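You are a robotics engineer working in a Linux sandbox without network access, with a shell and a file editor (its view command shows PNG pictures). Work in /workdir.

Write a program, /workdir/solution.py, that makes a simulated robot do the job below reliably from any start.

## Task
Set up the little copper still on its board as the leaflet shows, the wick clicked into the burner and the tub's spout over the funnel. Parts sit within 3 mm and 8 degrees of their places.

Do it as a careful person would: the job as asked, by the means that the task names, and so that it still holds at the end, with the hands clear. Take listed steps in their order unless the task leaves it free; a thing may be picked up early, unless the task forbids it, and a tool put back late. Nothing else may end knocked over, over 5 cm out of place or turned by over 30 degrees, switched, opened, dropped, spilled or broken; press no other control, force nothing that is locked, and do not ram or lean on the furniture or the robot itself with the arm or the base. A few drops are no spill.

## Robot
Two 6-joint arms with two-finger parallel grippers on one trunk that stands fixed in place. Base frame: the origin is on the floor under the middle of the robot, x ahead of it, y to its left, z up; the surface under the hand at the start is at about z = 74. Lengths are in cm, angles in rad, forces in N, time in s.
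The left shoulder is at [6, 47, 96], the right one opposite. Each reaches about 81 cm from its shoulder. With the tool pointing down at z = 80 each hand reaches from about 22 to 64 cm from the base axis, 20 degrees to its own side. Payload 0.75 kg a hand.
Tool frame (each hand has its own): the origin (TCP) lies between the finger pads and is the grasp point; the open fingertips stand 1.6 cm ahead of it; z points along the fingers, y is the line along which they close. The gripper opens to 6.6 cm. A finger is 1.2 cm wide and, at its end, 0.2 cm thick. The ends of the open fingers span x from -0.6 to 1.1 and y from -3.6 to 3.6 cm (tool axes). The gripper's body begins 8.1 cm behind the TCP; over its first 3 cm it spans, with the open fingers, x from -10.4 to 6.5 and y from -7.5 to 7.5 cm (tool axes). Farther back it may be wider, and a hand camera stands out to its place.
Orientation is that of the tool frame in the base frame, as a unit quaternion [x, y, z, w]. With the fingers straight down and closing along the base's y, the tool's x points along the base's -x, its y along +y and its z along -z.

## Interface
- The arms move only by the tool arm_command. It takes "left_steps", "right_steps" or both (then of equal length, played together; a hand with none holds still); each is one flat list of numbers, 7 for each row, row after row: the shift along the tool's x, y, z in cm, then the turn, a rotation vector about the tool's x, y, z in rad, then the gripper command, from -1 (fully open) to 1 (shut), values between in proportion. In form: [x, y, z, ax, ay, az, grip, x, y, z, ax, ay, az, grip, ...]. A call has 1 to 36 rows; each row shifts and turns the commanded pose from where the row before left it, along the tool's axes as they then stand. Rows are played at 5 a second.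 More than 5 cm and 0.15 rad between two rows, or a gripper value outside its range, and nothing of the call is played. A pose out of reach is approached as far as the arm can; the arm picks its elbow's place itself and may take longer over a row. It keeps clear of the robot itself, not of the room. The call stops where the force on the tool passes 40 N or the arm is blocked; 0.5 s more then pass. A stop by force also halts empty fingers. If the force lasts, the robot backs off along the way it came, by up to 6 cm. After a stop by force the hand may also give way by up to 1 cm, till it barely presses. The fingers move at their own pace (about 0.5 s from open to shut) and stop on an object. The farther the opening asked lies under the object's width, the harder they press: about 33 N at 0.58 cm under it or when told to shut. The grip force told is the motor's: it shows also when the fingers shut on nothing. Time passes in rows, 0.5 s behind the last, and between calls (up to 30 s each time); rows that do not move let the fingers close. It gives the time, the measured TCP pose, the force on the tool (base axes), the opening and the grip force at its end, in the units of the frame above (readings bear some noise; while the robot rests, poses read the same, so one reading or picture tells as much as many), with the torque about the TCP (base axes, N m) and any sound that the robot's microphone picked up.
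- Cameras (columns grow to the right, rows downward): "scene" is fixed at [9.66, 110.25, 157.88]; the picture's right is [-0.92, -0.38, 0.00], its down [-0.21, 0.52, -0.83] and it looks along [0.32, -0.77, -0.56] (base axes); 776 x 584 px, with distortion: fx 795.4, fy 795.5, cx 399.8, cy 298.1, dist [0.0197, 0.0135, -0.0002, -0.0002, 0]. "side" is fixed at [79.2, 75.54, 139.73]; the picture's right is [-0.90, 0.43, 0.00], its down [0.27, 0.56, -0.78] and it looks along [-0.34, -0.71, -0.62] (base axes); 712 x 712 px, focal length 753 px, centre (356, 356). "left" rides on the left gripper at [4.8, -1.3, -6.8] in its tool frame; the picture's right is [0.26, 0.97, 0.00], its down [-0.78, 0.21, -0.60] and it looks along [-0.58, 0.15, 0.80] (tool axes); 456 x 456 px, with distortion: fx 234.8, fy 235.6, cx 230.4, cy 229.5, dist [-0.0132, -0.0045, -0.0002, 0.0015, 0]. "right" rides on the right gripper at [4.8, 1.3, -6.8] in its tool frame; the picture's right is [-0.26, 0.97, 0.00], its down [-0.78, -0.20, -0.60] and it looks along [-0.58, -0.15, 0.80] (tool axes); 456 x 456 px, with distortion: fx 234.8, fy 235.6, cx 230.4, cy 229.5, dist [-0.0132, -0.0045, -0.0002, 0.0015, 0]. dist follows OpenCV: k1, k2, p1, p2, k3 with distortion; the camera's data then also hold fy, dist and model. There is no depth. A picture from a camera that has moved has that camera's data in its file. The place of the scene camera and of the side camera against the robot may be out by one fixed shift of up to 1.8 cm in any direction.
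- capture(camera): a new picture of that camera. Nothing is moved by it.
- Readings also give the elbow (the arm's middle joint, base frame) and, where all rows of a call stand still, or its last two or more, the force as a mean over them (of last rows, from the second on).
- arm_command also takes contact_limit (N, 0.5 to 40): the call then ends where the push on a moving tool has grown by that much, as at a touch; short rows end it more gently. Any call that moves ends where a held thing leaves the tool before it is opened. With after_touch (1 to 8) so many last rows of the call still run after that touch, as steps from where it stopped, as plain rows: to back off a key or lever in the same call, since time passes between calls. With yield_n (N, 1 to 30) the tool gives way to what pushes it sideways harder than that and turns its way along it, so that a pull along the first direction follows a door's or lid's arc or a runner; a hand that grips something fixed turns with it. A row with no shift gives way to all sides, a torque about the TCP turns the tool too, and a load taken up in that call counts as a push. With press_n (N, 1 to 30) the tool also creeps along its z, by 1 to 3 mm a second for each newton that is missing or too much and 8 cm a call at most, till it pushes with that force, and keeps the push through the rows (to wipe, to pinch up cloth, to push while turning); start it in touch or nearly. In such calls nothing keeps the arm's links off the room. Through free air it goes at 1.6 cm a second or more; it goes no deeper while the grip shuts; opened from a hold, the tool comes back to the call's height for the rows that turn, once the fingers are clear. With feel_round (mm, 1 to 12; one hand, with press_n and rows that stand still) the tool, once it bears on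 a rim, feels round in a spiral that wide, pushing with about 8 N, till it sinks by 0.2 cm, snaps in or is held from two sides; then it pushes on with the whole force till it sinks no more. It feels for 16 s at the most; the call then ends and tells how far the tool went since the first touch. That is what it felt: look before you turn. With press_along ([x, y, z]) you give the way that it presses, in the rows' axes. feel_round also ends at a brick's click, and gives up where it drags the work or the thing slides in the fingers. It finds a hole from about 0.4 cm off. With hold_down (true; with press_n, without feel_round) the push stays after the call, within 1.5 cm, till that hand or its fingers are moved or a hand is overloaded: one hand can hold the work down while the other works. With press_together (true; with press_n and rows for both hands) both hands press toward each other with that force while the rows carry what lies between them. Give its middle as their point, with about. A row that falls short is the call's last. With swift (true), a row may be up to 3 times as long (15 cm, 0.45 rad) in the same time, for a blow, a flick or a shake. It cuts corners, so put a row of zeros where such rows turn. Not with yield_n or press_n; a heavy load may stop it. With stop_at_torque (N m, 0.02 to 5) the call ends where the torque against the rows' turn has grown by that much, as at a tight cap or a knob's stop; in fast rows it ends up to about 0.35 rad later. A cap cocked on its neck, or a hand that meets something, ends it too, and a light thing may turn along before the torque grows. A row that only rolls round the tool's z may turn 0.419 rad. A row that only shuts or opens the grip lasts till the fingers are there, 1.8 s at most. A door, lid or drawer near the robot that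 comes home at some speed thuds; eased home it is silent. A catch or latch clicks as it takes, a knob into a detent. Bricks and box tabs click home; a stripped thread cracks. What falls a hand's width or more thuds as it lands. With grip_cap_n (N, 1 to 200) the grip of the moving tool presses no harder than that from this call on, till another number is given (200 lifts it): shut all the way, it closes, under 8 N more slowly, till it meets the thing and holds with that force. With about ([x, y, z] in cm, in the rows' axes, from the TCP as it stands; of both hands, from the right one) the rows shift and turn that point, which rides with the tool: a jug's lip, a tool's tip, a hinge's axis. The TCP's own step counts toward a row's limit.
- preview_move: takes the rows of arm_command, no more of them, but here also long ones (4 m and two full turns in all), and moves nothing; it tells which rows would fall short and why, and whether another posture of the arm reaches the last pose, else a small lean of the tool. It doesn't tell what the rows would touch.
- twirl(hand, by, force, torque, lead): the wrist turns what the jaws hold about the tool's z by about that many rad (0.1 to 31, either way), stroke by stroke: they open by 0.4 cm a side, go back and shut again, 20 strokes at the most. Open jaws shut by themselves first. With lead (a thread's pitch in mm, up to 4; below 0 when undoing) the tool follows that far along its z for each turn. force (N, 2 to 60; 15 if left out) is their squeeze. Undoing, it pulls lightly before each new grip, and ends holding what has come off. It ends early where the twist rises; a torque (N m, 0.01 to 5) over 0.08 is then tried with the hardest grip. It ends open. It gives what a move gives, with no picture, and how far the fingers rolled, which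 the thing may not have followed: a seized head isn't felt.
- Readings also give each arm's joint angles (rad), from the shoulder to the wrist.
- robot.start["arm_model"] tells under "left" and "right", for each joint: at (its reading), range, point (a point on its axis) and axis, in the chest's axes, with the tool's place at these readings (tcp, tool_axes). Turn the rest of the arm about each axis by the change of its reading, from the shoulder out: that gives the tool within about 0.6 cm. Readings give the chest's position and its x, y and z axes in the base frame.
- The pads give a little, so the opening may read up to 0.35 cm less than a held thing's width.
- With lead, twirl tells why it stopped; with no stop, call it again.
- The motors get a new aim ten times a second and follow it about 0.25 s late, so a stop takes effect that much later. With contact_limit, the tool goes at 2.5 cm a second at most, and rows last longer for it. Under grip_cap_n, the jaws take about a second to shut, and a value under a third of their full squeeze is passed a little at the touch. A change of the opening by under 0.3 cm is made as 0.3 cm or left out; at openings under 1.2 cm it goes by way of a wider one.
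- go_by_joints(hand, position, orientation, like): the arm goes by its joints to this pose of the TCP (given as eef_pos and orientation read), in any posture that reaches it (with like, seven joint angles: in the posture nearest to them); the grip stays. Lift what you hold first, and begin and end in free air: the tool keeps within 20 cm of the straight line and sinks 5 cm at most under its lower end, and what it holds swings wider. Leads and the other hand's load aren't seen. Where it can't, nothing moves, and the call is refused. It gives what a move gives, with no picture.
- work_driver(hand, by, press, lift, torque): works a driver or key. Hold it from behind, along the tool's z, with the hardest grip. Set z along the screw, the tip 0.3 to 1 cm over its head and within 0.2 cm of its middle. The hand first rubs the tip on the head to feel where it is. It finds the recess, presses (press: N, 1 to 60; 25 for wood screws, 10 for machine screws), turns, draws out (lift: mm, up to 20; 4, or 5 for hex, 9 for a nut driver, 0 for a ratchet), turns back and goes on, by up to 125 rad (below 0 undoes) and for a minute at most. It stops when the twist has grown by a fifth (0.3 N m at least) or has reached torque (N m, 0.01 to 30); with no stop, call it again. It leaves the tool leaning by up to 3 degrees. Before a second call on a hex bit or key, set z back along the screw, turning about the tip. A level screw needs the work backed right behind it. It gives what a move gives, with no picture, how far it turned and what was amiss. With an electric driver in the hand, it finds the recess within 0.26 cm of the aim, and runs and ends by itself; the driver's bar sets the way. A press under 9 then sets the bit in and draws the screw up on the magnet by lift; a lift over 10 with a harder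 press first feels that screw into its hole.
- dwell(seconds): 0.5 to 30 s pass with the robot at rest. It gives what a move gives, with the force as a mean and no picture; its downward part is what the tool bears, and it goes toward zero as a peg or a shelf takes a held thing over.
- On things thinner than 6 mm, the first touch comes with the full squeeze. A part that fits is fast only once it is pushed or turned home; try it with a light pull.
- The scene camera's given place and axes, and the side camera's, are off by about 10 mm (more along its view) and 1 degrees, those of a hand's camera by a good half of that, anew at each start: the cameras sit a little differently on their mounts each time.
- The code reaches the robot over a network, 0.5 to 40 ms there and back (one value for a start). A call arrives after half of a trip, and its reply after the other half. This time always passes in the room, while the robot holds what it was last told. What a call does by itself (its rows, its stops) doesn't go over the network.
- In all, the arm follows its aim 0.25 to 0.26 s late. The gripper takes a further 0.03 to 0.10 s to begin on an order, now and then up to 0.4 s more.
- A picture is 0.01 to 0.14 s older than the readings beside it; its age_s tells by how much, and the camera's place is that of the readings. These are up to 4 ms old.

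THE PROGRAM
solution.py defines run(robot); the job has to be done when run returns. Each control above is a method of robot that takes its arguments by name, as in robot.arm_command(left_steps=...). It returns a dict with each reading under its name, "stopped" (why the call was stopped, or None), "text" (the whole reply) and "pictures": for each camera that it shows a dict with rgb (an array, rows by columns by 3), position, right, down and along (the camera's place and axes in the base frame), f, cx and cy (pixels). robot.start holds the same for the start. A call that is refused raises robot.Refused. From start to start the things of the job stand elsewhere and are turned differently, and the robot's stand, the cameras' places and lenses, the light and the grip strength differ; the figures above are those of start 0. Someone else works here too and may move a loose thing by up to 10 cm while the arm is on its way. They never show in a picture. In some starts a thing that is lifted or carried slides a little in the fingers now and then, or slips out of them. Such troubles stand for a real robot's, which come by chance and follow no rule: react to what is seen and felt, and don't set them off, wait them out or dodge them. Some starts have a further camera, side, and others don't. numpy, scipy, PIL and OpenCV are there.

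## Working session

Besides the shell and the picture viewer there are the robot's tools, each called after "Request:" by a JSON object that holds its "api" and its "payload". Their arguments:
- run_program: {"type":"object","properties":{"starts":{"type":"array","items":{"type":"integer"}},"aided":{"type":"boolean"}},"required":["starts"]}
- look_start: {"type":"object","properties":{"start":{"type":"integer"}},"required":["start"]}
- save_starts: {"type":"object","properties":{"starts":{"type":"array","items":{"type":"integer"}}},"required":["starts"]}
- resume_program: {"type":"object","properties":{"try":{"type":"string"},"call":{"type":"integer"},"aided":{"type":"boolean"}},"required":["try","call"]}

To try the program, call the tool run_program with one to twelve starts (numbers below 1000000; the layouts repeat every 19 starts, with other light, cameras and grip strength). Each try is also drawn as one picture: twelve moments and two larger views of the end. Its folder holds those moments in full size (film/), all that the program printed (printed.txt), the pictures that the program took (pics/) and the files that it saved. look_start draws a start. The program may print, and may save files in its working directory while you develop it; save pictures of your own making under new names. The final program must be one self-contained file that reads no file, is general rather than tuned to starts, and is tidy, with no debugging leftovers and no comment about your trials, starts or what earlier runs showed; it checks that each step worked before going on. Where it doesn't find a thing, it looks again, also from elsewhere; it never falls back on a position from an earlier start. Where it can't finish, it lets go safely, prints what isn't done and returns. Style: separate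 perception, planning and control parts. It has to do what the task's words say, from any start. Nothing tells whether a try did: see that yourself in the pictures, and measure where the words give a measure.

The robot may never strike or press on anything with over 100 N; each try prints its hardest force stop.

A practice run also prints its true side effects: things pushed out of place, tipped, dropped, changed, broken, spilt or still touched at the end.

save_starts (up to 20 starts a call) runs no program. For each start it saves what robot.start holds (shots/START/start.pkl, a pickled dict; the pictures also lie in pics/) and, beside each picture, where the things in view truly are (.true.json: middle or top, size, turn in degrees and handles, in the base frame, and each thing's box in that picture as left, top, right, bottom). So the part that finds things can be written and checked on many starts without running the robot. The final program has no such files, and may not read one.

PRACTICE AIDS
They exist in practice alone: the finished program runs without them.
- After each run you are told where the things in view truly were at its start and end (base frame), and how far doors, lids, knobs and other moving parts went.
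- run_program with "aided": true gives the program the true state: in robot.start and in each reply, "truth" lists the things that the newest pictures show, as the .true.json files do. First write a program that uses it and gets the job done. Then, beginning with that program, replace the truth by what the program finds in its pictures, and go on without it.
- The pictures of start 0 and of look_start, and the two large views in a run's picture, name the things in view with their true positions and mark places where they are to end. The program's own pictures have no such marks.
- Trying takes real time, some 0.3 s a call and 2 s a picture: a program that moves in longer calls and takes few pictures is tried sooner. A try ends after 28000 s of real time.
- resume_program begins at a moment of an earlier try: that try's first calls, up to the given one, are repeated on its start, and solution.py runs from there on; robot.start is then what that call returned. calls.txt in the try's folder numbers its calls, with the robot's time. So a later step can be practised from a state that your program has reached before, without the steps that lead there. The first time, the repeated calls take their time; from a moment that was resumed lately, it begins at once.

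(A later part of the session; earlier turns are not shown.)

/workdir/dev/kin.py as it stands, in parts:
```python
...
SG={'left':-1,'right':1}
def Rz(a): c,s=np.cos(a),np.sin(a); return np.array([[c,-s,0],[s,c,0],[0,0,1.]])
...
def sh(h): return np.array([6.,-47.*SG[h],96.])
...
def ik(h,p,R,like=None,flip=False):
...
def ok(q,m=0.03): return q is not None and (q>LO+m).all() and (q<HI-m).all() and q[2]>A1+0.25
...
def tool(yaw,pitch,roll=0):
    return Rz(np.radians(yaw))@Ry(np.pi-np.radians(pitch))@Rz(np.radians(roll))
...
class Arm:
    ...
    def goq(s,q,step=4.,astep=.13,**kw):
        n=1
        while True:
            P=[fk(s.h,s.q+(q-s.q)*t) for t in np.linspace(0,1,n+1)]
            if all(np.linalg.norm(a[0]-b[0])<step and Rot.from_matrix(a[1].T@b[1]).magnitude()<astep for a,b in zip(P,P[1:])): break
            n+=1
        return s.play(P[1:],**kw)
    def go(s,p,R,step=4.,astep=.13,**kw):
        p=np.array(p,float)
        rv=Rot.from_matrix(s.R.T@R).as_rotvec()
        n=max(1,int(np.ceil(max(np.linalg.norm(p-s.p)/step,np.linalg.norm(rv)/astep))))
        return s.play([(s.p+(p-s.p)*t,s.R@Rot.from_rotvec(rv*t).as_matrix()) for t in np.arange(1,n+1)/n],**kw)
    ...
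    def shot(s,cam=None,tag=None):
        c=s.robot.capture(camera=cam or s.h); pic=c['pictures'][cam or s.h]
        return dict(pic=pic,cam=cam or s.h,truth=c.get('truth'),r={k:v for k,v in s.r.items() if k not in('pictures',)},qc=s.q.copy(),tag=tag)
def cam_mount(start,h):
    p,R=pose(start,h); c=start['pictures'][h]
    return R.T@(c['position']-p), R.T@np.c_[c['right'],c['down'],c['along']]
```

Request:
{"api": "run_program", "payload": {"starts": [12], "aided": true}}

```text
start 12: the program ran to its end; ended at 25 s after 34 calls; force stops 0; side effects: none; picture: runs/004_start12/film.png
truly, at the start (base frame, cm): still board middle [49.3, 6.5, 75.5], turned 102.0 degrees; spirit burner middle [46.0, 51.5, 75.3], turned -4.0 degrees; iron trivet middle [34.6, 37.8, 77.1], turned 138.0 degrees; copper boiler middle [49.4, 33.4, 78.4], turned -101.0 degrees; mash sieve middle [60.3, 52.7, 75.6], turned 167.0 degrees; copper helmet middle [72.5, 41.8, 77.3], turned 8.0 degrees; oak pillar middle [49.7, -36.4, 78.3], turned 177.0 degrees; cooling tub middle [69.0, -23.0, 77.9], turned 146.0 degrees; copper coil middle [33.4, -17.5, 78.2], turned -20.0 degrees; swan neck pipe middle [29.9, 7.7, 79.5], turned -89.0 degrees; dial thermometer middle [29.7, 19.7, 77.0], turned -89.0 degrees; blue flask middle [47.7, -19.0, 76.8], turned 119.0 degrees; small funnel middle [38.7, -28.2, 75.5], turned -173.0 degrees; wick plug middle [26.3, 1.2, 75.0], turned -61.0 degrees; pipe holder middle [29.9, 10.7, 76.5], turned -89.0 degrees; leaflet middle [70.5, 10.2, 87.3], turned -91.0 degrees
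truly, at the end (base frame, cm): still board middle [49.3, 6.5, 75.5], turned 102.0 degrees; spirit burner middle [46.0, 51.5, 75.3], turned -4.0 degrees; iron trivet middle [34.6, 37.8, 77.1], turned 138.0 degrees; copper boiler middle [49.4, 33.4, 78.4], turned -101.0 degrees; mash sieve middle [60.3, 52.7, 75.6], turned 167.0 degrees; copper helmet middle [72.5, 41.8, 77.3], turned 8.0 degrees; oak pillar middle [49.7, -36.4, 78.3], turned 177.0 degrees; cooling tub middle [69.0, -23.0, 77.9], turned 146.0 degrees; copper coil middle [33.4, -17.5, 78.2], turned -20.0 degrees; swan neck pipe middle [29.9, 7.7, 79.5], turned -89.0 degrees; dial thermometer middle [29.7, 19.7, 77.0], turned -89.0 degrees; blue flask middle [47.7, -19.0, 76.8], turned 119.0 degrees; small funnel middle [38.7, -28.2, 75.5], turned -173.0 degrees; wick plug middle [26.3, 1.2, 75.0], turned -61.0 degrees; pipe holder middle [29.9, 10.7, 76.5], turned -89.0 degrees; leaflet middle [70.5, 10.2, 87.3], turned -91.0 degrees
95 26 13 -15 [66.9 26.5 94.3] True
95 18 13 -15 [66.9 18.5 94.3] True
95 10 13 -15 [66.9 10.5 94.3] True
95 2 13 -15 [66.9  2.5 94.3] True
95 -5 15 -35 [65.6 -2.1 94.1] True
87 26 13 -15 [62.8 26.5 87.3] True
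87 18 13 -15 [62.8 18.5 87.3] True
87 10 13 -15 [62.8 10.5 87.3] True
87 2 13 -15 [62.8  2.5 87.3] True
87 -5 14 -35 [62.4 -2.5 87.4] True
79.5 26 12 -15 [60.3 26.4 80.9] True
79.5 18 12 -15 [60.3 18.4 80.9] True
79.5 10 12 -15 [60.3 10.4 80.9] True
79.5 2 13 -25 [59.5  3.2 81.3] True
79.5 -5 18 -35 [55.6 -1.2 83.4] True
```

```bash
cd /workdir; python3 - <<'E'
import cv2,numpy as np,pickle
S=pickle.load(open('/workdir/runs/004_start12/shots.pkl','rb'))
ims=[]
for s in S:
    p=s['pic']; C=np.c_[p['right'],p['down'],p['along']]
    u=np.array([0,-1.,0]); v=-np.array([.451,0,.892]); n=np.cross(u,v)
    o=np.array([60.85,10,74]); t=((o-p['position'])@n)/(p['along']@n); c=p['position']+t*p['along']
    g=(np.arange(400)-200)*0.028
    X=c+g[None,:,None]*u+(g[:,None,None]+1.5)*v
    Y=(X-p['position'])@C
    m=(Y[...,:2]/Y[...,2:]*p['f']+[p['cx'],p['cy']]).astype(np.float32)
    ims.append(cv2.convertScaleAbs(cv2.remap(p['rgb'][...,::-1].copy(),m[...,0],m[...,1],cv2.INTER_CUBIC),alpha=1.15))
cv2.imwrite('/workdir/v/a.png',np.vstack([np.hstack(ims[i:i+5]) for i in (0,5,10)]))
E
```

```text
(no output)
```

View /workdir/v/a.png

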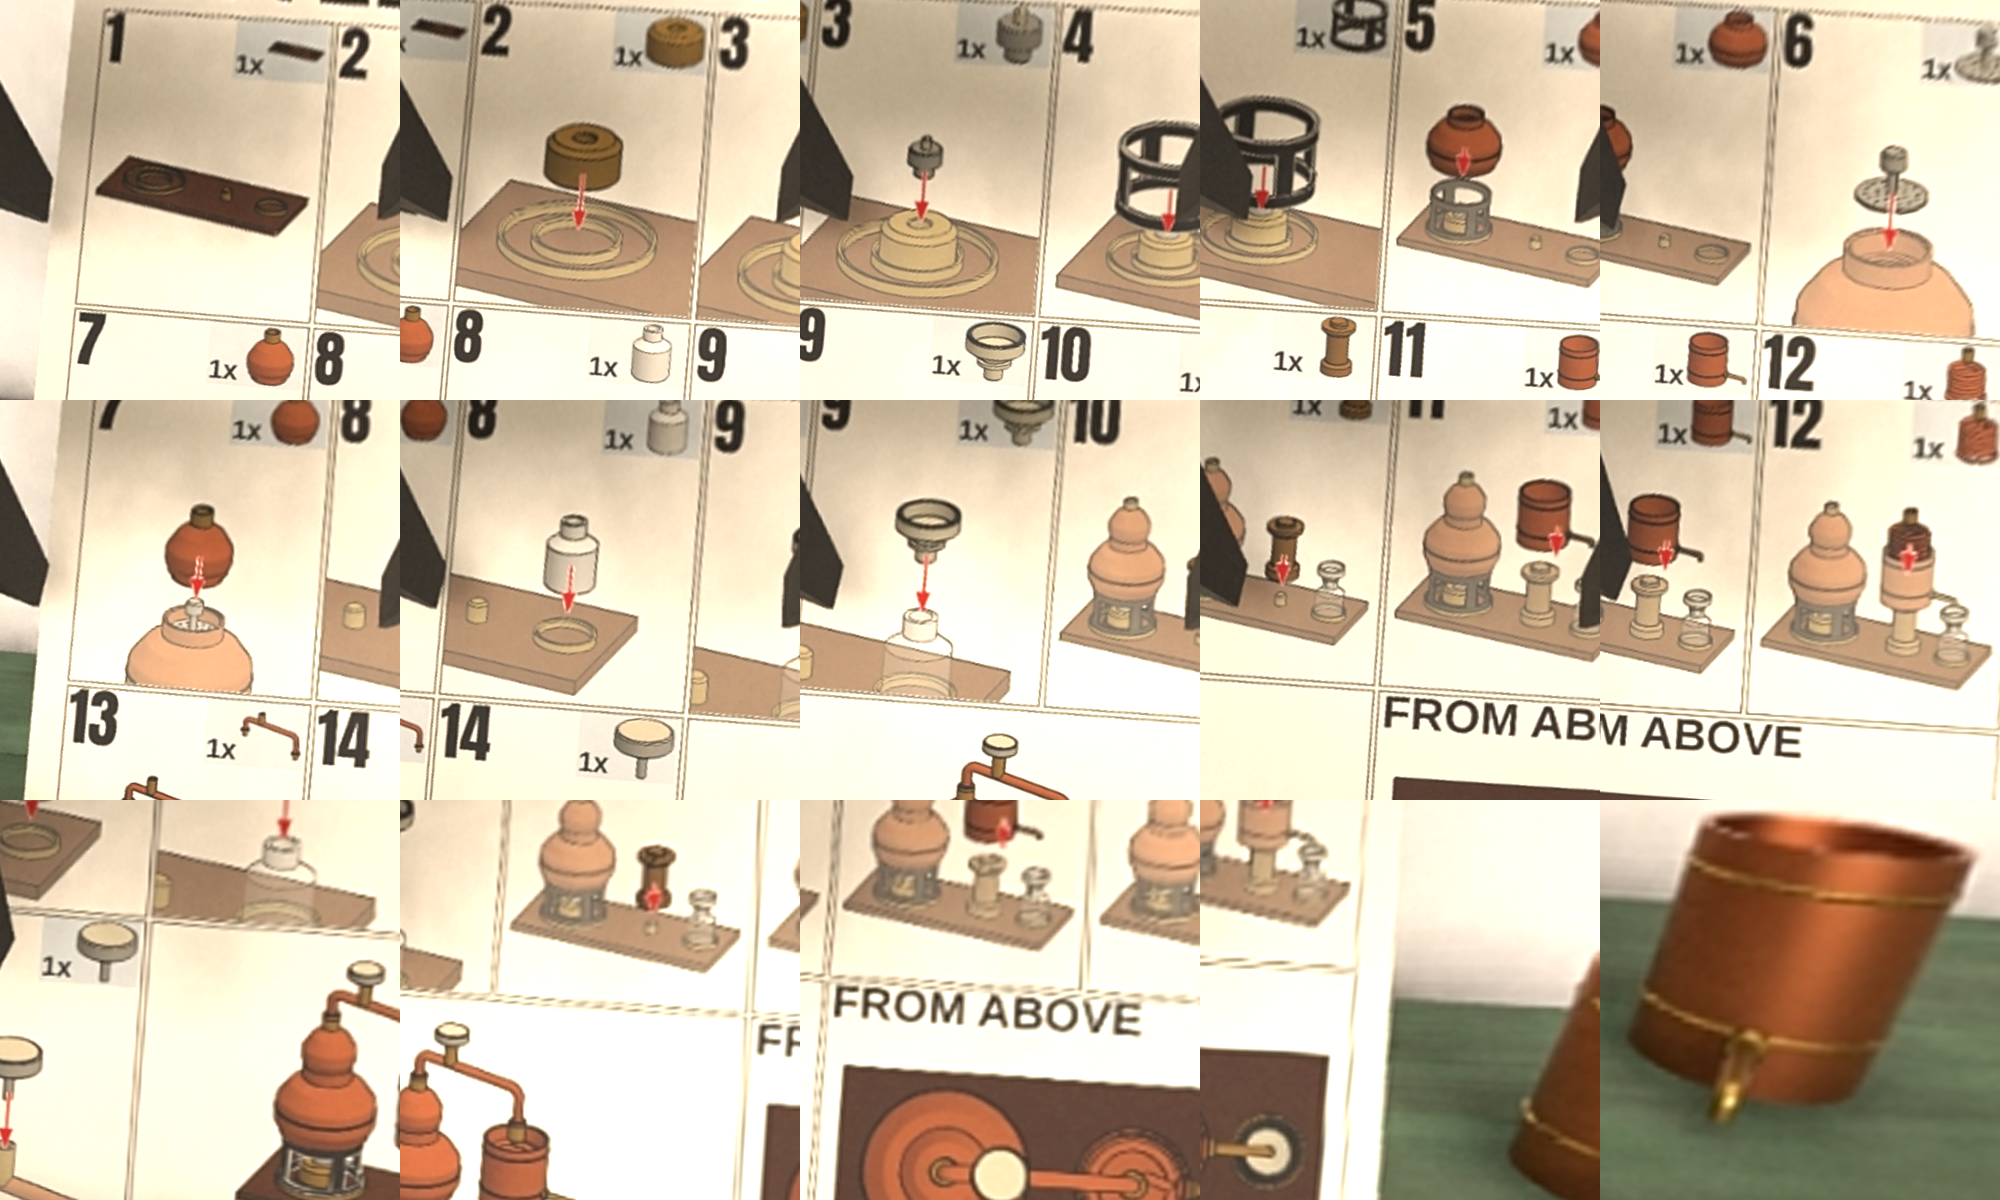

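```bash
cd /workdir; python3 - <<'E'
import cv2,numpy as np,pickle
S=pickle.load(open('/workdir/runs/004_start12/shots.pkl','rb'))
ims=[]
for s in S[10:13]:
    p=s['pic']; C=np.c_[p['right'],p['down'],p['along']]
    u=np.array([0,-1.,0]); v=-np.array([.451,0,.892]); n=np.cross(u,v)
    o=np.array([60.85,10,74]); t=((o-p['position'])@n)/(p['along']@n); c=p['position']+t*p['along']
    g=(np.arange(640)-320)*0.03
    X=c+g[None,:,None]*u+(g[100:540,None,None]+5.5)*v
    Y=(X-p['position'])@C
    m=(Y[...,:2]/Y[...,2:]*p['f']+[p['cx'],p['cy']]).astype(np.float32)
    ims.append(cv2.remap(p['rgb'][...,::-1].copy(),m[...,0],m[...,1],cv2.INTER_CUBIC))
cv2.imwrite('/workdir/v/a.png',np.hstack(ims))
im=cv2.imread('/workdir/shots/0/pics/000_side.png')[0:290,280:560]
im2=cv2.imread('/workdir/shots/1/pics/000_scene.png')[20:310,130:410]
im3=cv2.imread('/workdir/shots/12/pics/000_scene.png')[0:290,350:630]
cv2.imwrite('/workdir/v/b.png',cv2.resize(cv2.convertScaleAbs(np.hstack([im,im2,im3]),alpha=2),None,fx=2,fy=2,interpolation=cv2.INTER_CUBIC))
E
```

```text
(no output)
```

View /workdir/v/a.png

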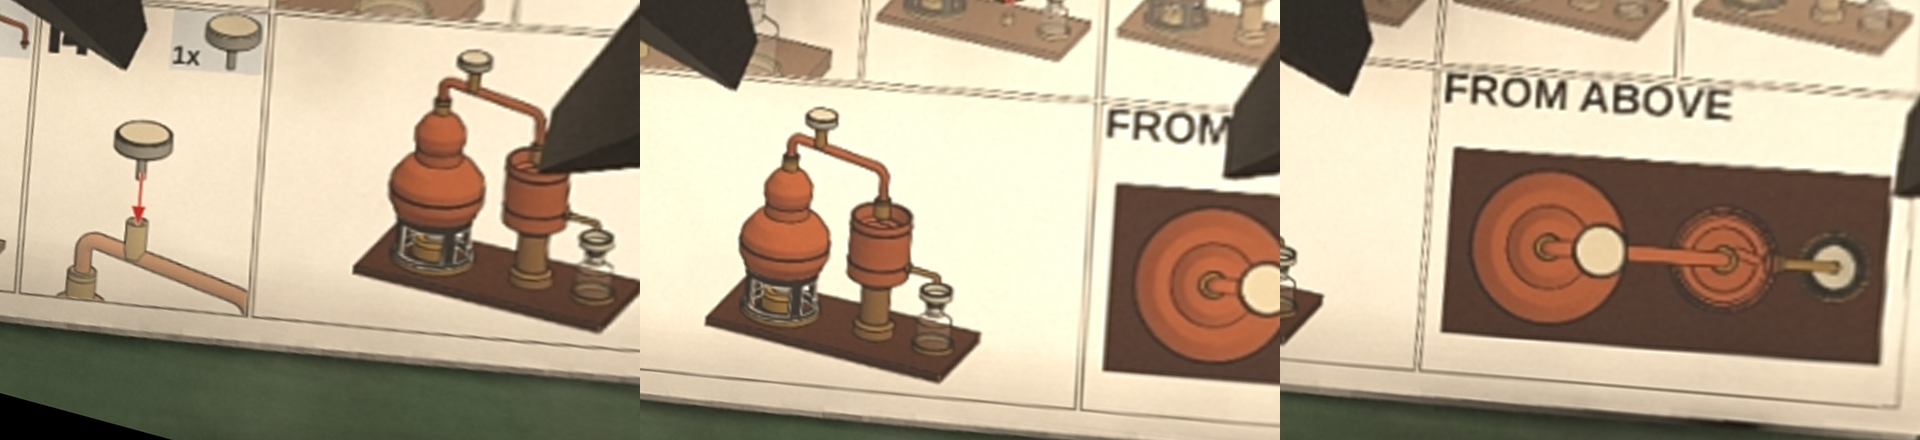

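View /workdir/v/b.png

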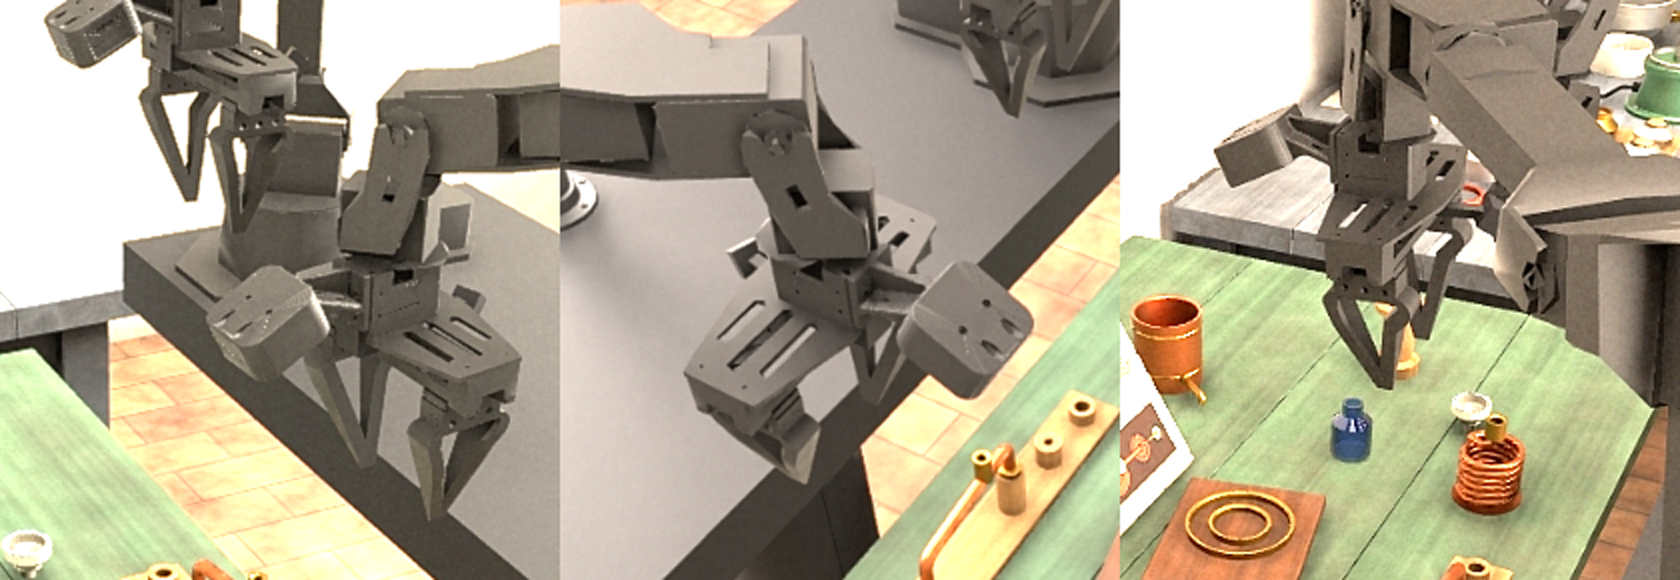

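```bash
cd /workdir; cat >> dev/kin.py <<'E'
def _box(x,y,z,d=1.0):
    g=[np.linspace(a,b,max(2,int((b-a)/d)+2)) for a,b in (x,y,z)]
    return np.stack(np.meshgrid(*g),-1).reshape(-1,3)
HAND=np.vstack([_box((-.8,1.2),(-4,-3.3),(-3,1.6)),_box((-.8,1.2),(3.3,4),(-3,1.6)),_box((-2.5,2.5),(-5.5,-3.3),(-8,-3)),_box((-2.5,2.5),(3.3,5.5),(-8,-3)),
   _box((-3,3),(-7.5,7.5),(-11,-8)),_box((3,6.5),(-3,3),(-11,-6.5)),_box((-10.4,-3),(-2.5,2.5),(-13,-8)),_box((-3,3),(-3,3),(-22,-11))])
def clear(p,R,truth):
    X=HAND@R.T+p; c=X[:,2].min()-74
    for t in truth:
        ce=np.array(t['centre']); s=np.array(t['size'])/2
        if t['name']=='leaflet':
            Y=(X-ce)@Rz(np.radians(t['yaw'])); d=np.maximum(np.abs(Y)-s,0); d=np.linalg.norm(d,axis=1)
            d=np.maximum(d,-(Y[:,1]+s[1])*.892+(Y[:,2]+s[2])*.451)
        elif abs(s[0]-s[1])<.01 and not t['tilt']:
            d=np.hypot(np.maximum(np.hypot(*(X-ce)[:,:2].T)-s[0],0),np.maximum(X[:,2]-t['foot_top_z'][1],0))
        else:
            if t['tilt']: s=np.array([1.5,1.5,1])
            d=np.linalg.norm(np.maximum(np.abs((X-ce)@Rz(np.radians(t['yaw'])))-s,0),axis=1)
        c=min(c,d.min())
    return c
def safe_go(a,p,R,zs=97):
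    q=ik(a.h,p,R)
    def lift(p,R):
        for dz in np.arange(max(0,zs-p[2]),-.1,-1):
            for back in (0,2,4,6):
                v=sh(a.h)-p; v[2]=0; v/=np.linalg.norm(v)
                pp=p+[0,0,dz]+back*v
                if ok(ik(a.h,pp,R)): return pp
        return p
    a.go(lift(a.p,a.R),a.R); a.goq(ik(a.h,lift(p,R),R)); a.go(p,R)
E
cat > solution.py <<'E'
import sys; sys.path.insert(0,'/workdir/dev')
from kin import *
def run(robot):
    A={h:Arm(robot,h) for h in SG}; shots=[]
    T=robot.start['truth']
    if not any(t['name']=='leaflet' for t in T): T=T+[{'name': 'leaflet', 'centre': [81.9, 10.2, 87.3], 'size': [42.0, 19.3, 26.5], 'yaw': -87.0, 'tilt': 0, 'foot_top_z': [74.0, 100.5]}]
    def park(h): safe_go(A[h],np.array([28,-42*SG[h],104.]),tool(0,10))
    for h in SG: park(h)
    for h in SG:
        a=A[h]; t,C=cam_mount(robot.start,h)
        targets=[]
        for th in T:
            if th['name']=='leaflet': continue
            c=np.array(th['centre']); u=Rz(np.radians(th['yaw']))[:,0]
            if th['name']=='still board': targets+=[(th['name'],c+k*u,3) for k in (-8,4,11.5)]
            elif th['name']=='swan neck pipe': targets+=[(th['name'],c+k*u+[0,0,dz],3) for k,dz in ((-5,2.5),(0,1),(5,-1))]
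            elif th['name']=='pipe holder': targets+=[(th['name'],c+k*u,2) for k in (-12,15)]
            else: targets.append((th['name'],c,max(th['size'])/2))
        for name,c,rad in targets:
            if (c[1]>0)!=(h=='left'): continue
            y0=np.degrees(np.arctan2(*(c-sh(h))[[1,0]]))
            for pitch,dy in ((-30,0),(0,0),(20,-40),(25,40),(42,0)):
                best=None
                for d in np.arange(10,24,1.):
                    for yaw in y0+dy+np.array([0,15,-15,30,-30,50,-50,75,-75,100,-100,130,-130,160,-160]):
                        R=tool(yaw,pitch); p=c+[0,0,0.]-d*(R@C[:,2])-R@t
                        if ok(ik(h,p,R),.1) and abs(ik(h,p,R)[3])<1.6 and clear(p,R,T)>2.3 and clear(p+[0,0,4],R,T)>2.3: best=p,R;break
                    if best: break
                if best is None: print('no',name,pitch); continue
                safe_go(a,*best,zs=92); shots.append(a.shot(tag=(name,pitch,d)))
        park(h)
    pickle.dump(shots,open('shots.pkl','wb'))
    pickle.dump({h:A[h].log for h in A},open('log.pkl','wb'))
E
```

```text
(no output)
```

Request:
{"api": "run_program", "payload": {"starts": [10], "aided": true}}

```text
start 10: the program ran to its end; ended at 490 s after 384 calls; force stops 0; side effects: none; picture: runs/005_start10/film.png
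truly, at the start (base frame, cm): still board middle [48.6, 8.0, 75.5], turned -90.0 degrees; spirit burner middle [41.3, 49.7, 75.3], turned 104.0 degrees; iron trivet middle [42.6, 33.5, 77.1], turned -126.0 degrees; copper boiler middle [58.6, 35.2, 78.4], turned 23.0 degrees; mash sieve middle [33.8, 52.5, 75.6], turned 131.0 degrees; copper helmet middle [58.4, 48.1, 77.3], turned -113.0 degrees; oak pillar middle [33.8, -31.9, 78.3], turned -6.0 degrees; cooling tub middle [63.6, -20.3, 77.9], turned -28.0 degrees; copper coil middle [62.2, -5.2, 78.2], turned -173.0 degrees; swan neck pipe middle [29.8, -4.7, 79.5], turned -86.0 degrees; dial thermometer middle [28.8, 7.3, 77.0], turned -86.0 degrees; blue flask middle [36.9, -23.8, 76.8], turned -61.0 degrees; small funnel middle [51.9, -12.7, 75.5], turned -171.0 degrees; wick plug middle [37.9, 15.5, 75.0], turned -137.0 degrees; pipe holder middle [29.5, -1.6, 76.5], turned -86.0 degrees; leaflet middle [78.3, 16.7, 87.3], turned -94.0 degrees
truly, at the end (base frame, cm): still board middle [54.5, 13.2, 75.5], turned -89.0 degrees; spirit burner middle [41.3, 49.7, 75.3], turned 104.0 degrees; iron trivet middle [42.6, 33.5, 77.1], turned -126.0 degrees; copper boiler middle [58.6, 35.2, 78.4], turned 23.0 degrees; mash sieve middle [33.8, 52.5, 75.6], turned 131.0 degrees; copper helmet middle [58.4, 48.1, 77.3], turned -113.0 degrees; oak pillar middle [33.8, -31.9, 78.3], turned -6.0 degrees; cooling tub middle [63.6, -20.3, 77.9], turned -28.0 degrees; copper coil middle [62.8, -5.4, 78.2], turned -176.0 degrees; swan neck pipe middle [29.8, -4.7, 79.5], turned -86.0 degrees; dial thermometer middle [28.8, 7.3, 77.0], turned -86.0 degrees; blue flask middle [36.9, -23.8, 76.8], turned -61.0 degrees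; small funnel middle [51.9, -12.7, 75.5], turned -171.0 degrees; wick plug middle [37.9, 15.5, 75.0], turned -137.0 degrees
no still board 42
no still board 42
no wick plug 42
no still board 42
no copper coil -30
no copper coil 0
no copper coil 42
```

```bash
cd /workdir; cat > dev/sheet.py <<'E'
import cv2,numpy as np,pickle,sys
def sheet(ims,out,n=5):
    ims=list(ims)
    while len(ims)%n: ims.append(np.zeros_like(ims[0]))
    cv2.imwrite(out,np.vstack([np.hstack(ims[i:i+n]) for i in range(0,len(ims),n)]))
if __name__=='__main__':
    S=pickle.load(open(sys.argv[1],'rb')); names=sys.argv[2].split(',')
    ims=[]
    for i,s in enumerate(S):
        if any(n in s['tag'][0] for n in names):
            im=s['pic']['rgb'][::-1,::-1,::-1][88:368,88:368]
            im=cv2.resize(im,(390,390),interpolation=cv2.INTER_CUBIC)
            cv2.putText(im,f"{i} {s['tag'][1]}",(5,20),0,.6,(255,255,255),1); ims.append(im)
    sheet(ims,'/workdir/v/a.png')
E
python3 dev/sheet.py runs/005_start10/shots.pkl burner,trivet,boiler,sieve,helmet
```

```text
(no output)
```

View /workdir/v/a.png

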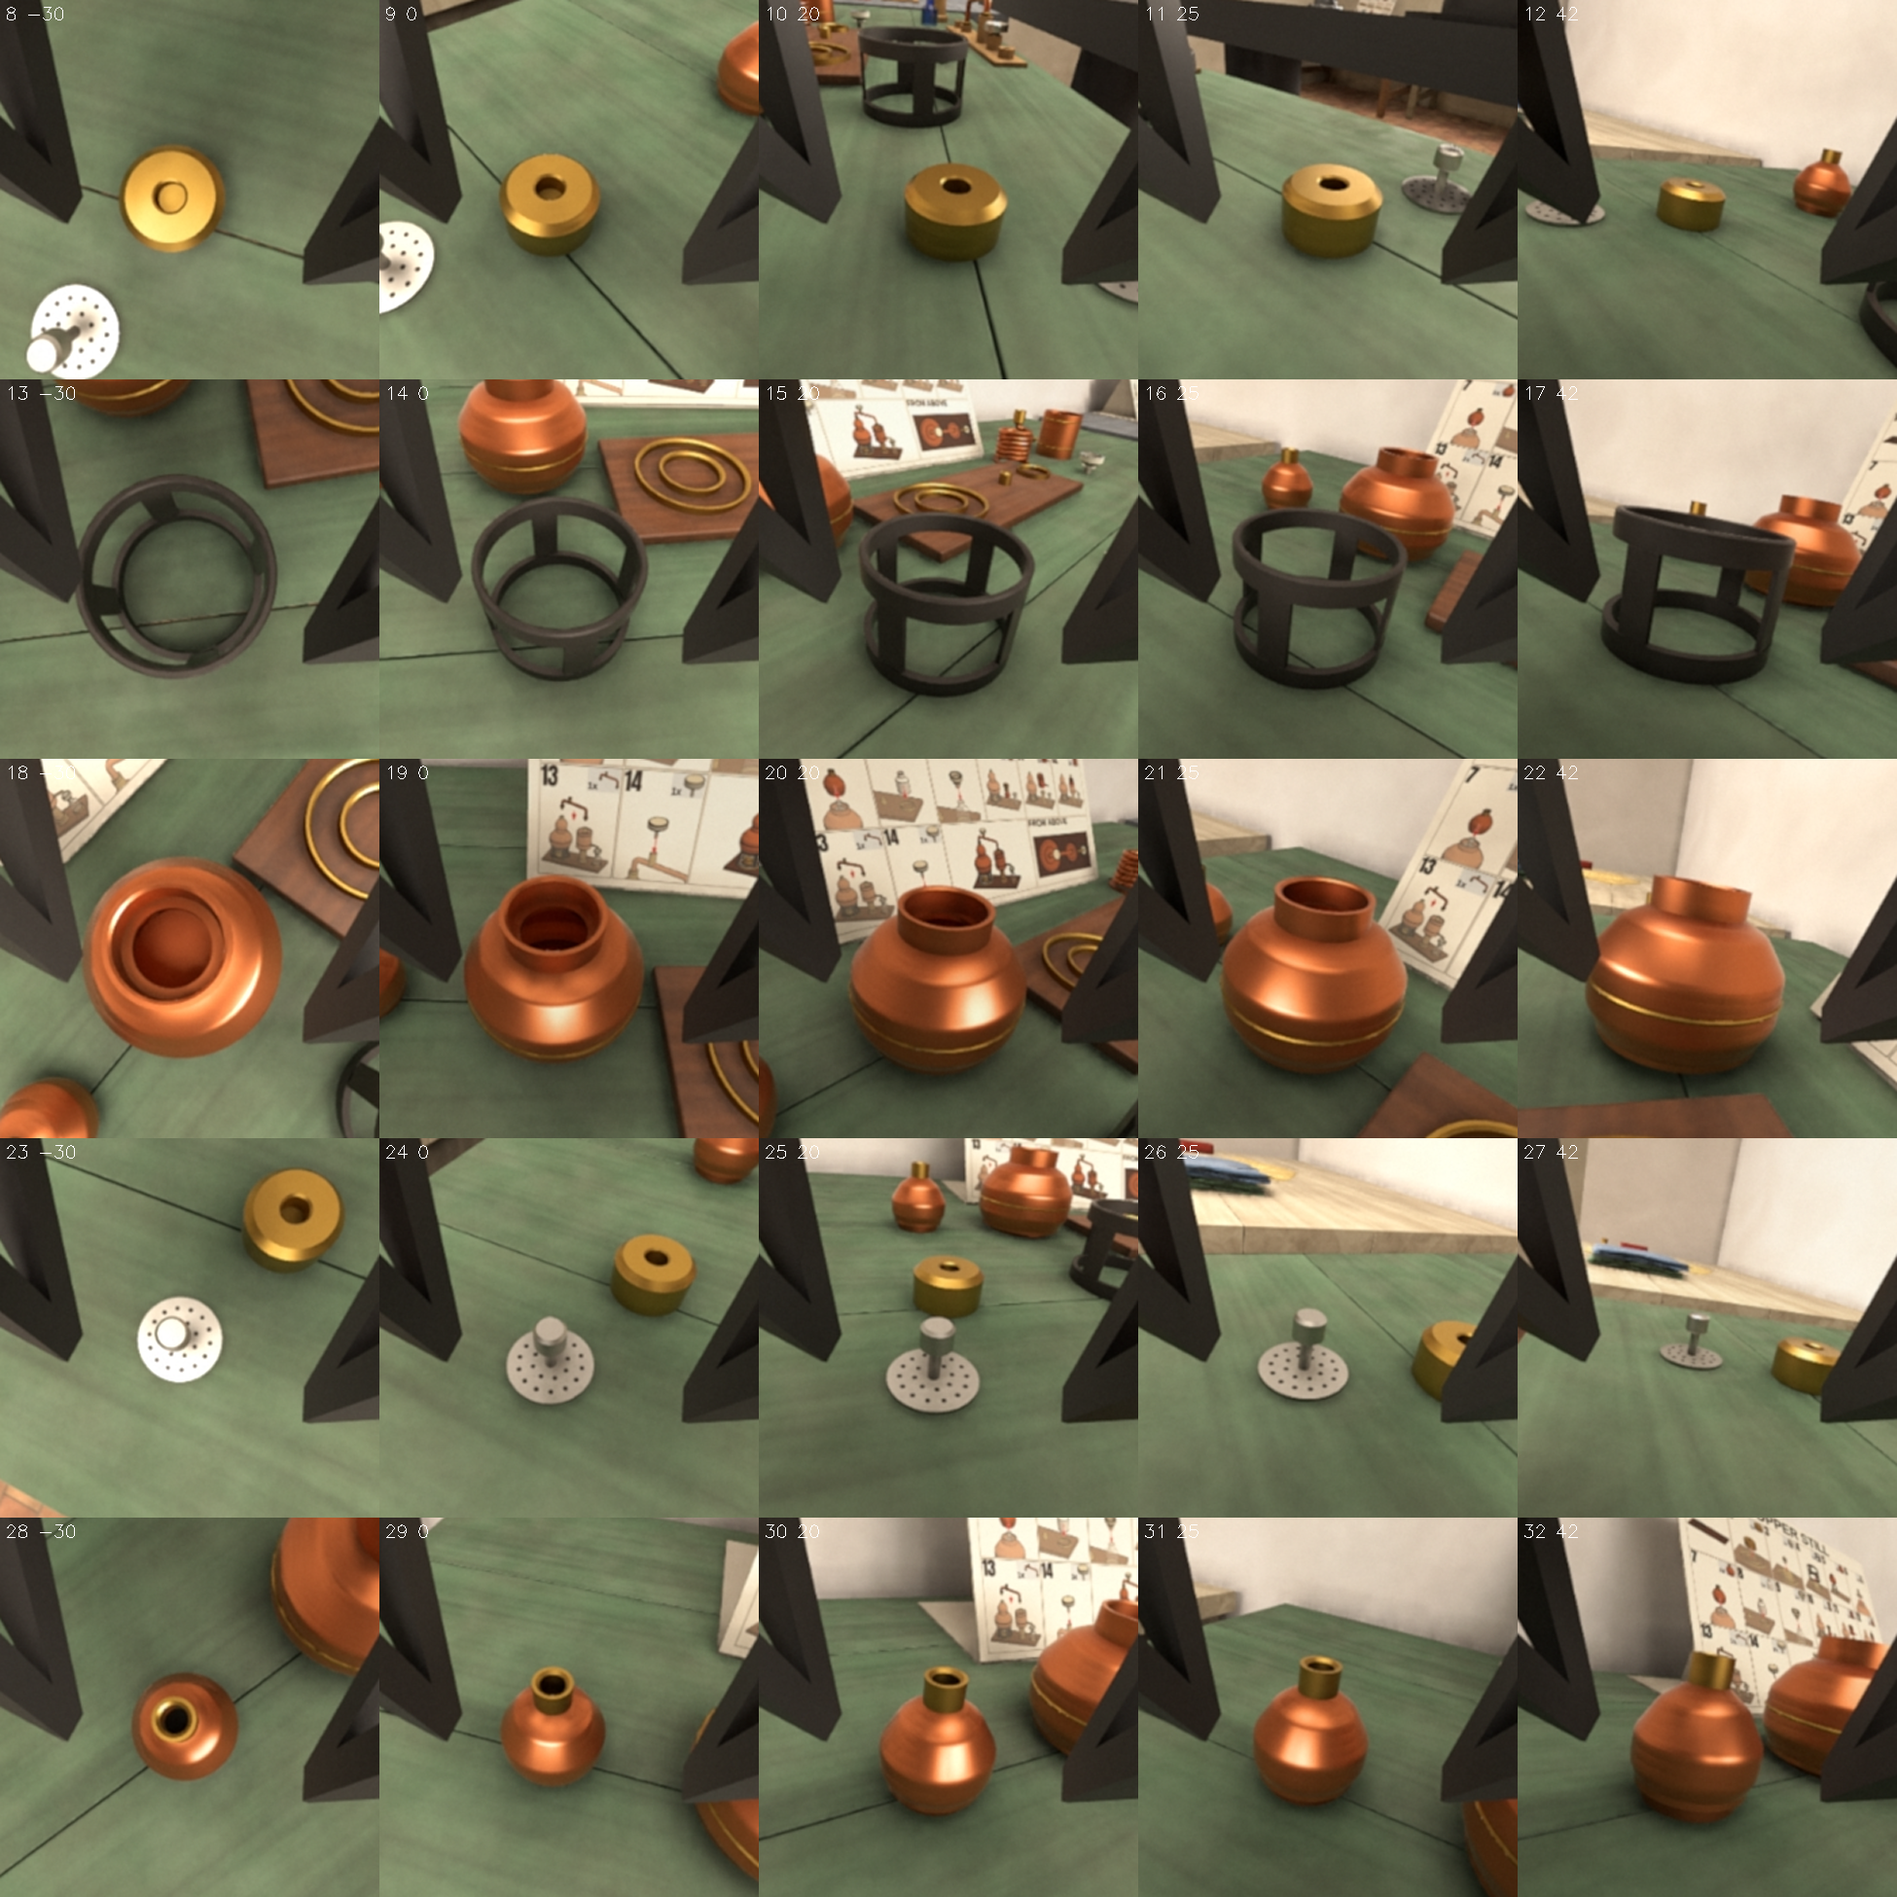

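```bash
cd /workdir; python3 dev/sheet.py runs/005_start10/shots.pkl pillar,tub,coil,flask,funnel,wick; cp v/a.png v/b.png;  python3 dev/sheet.py runs/005_start10/shots.pkl swan,thermo
```

```text
(no output)
```

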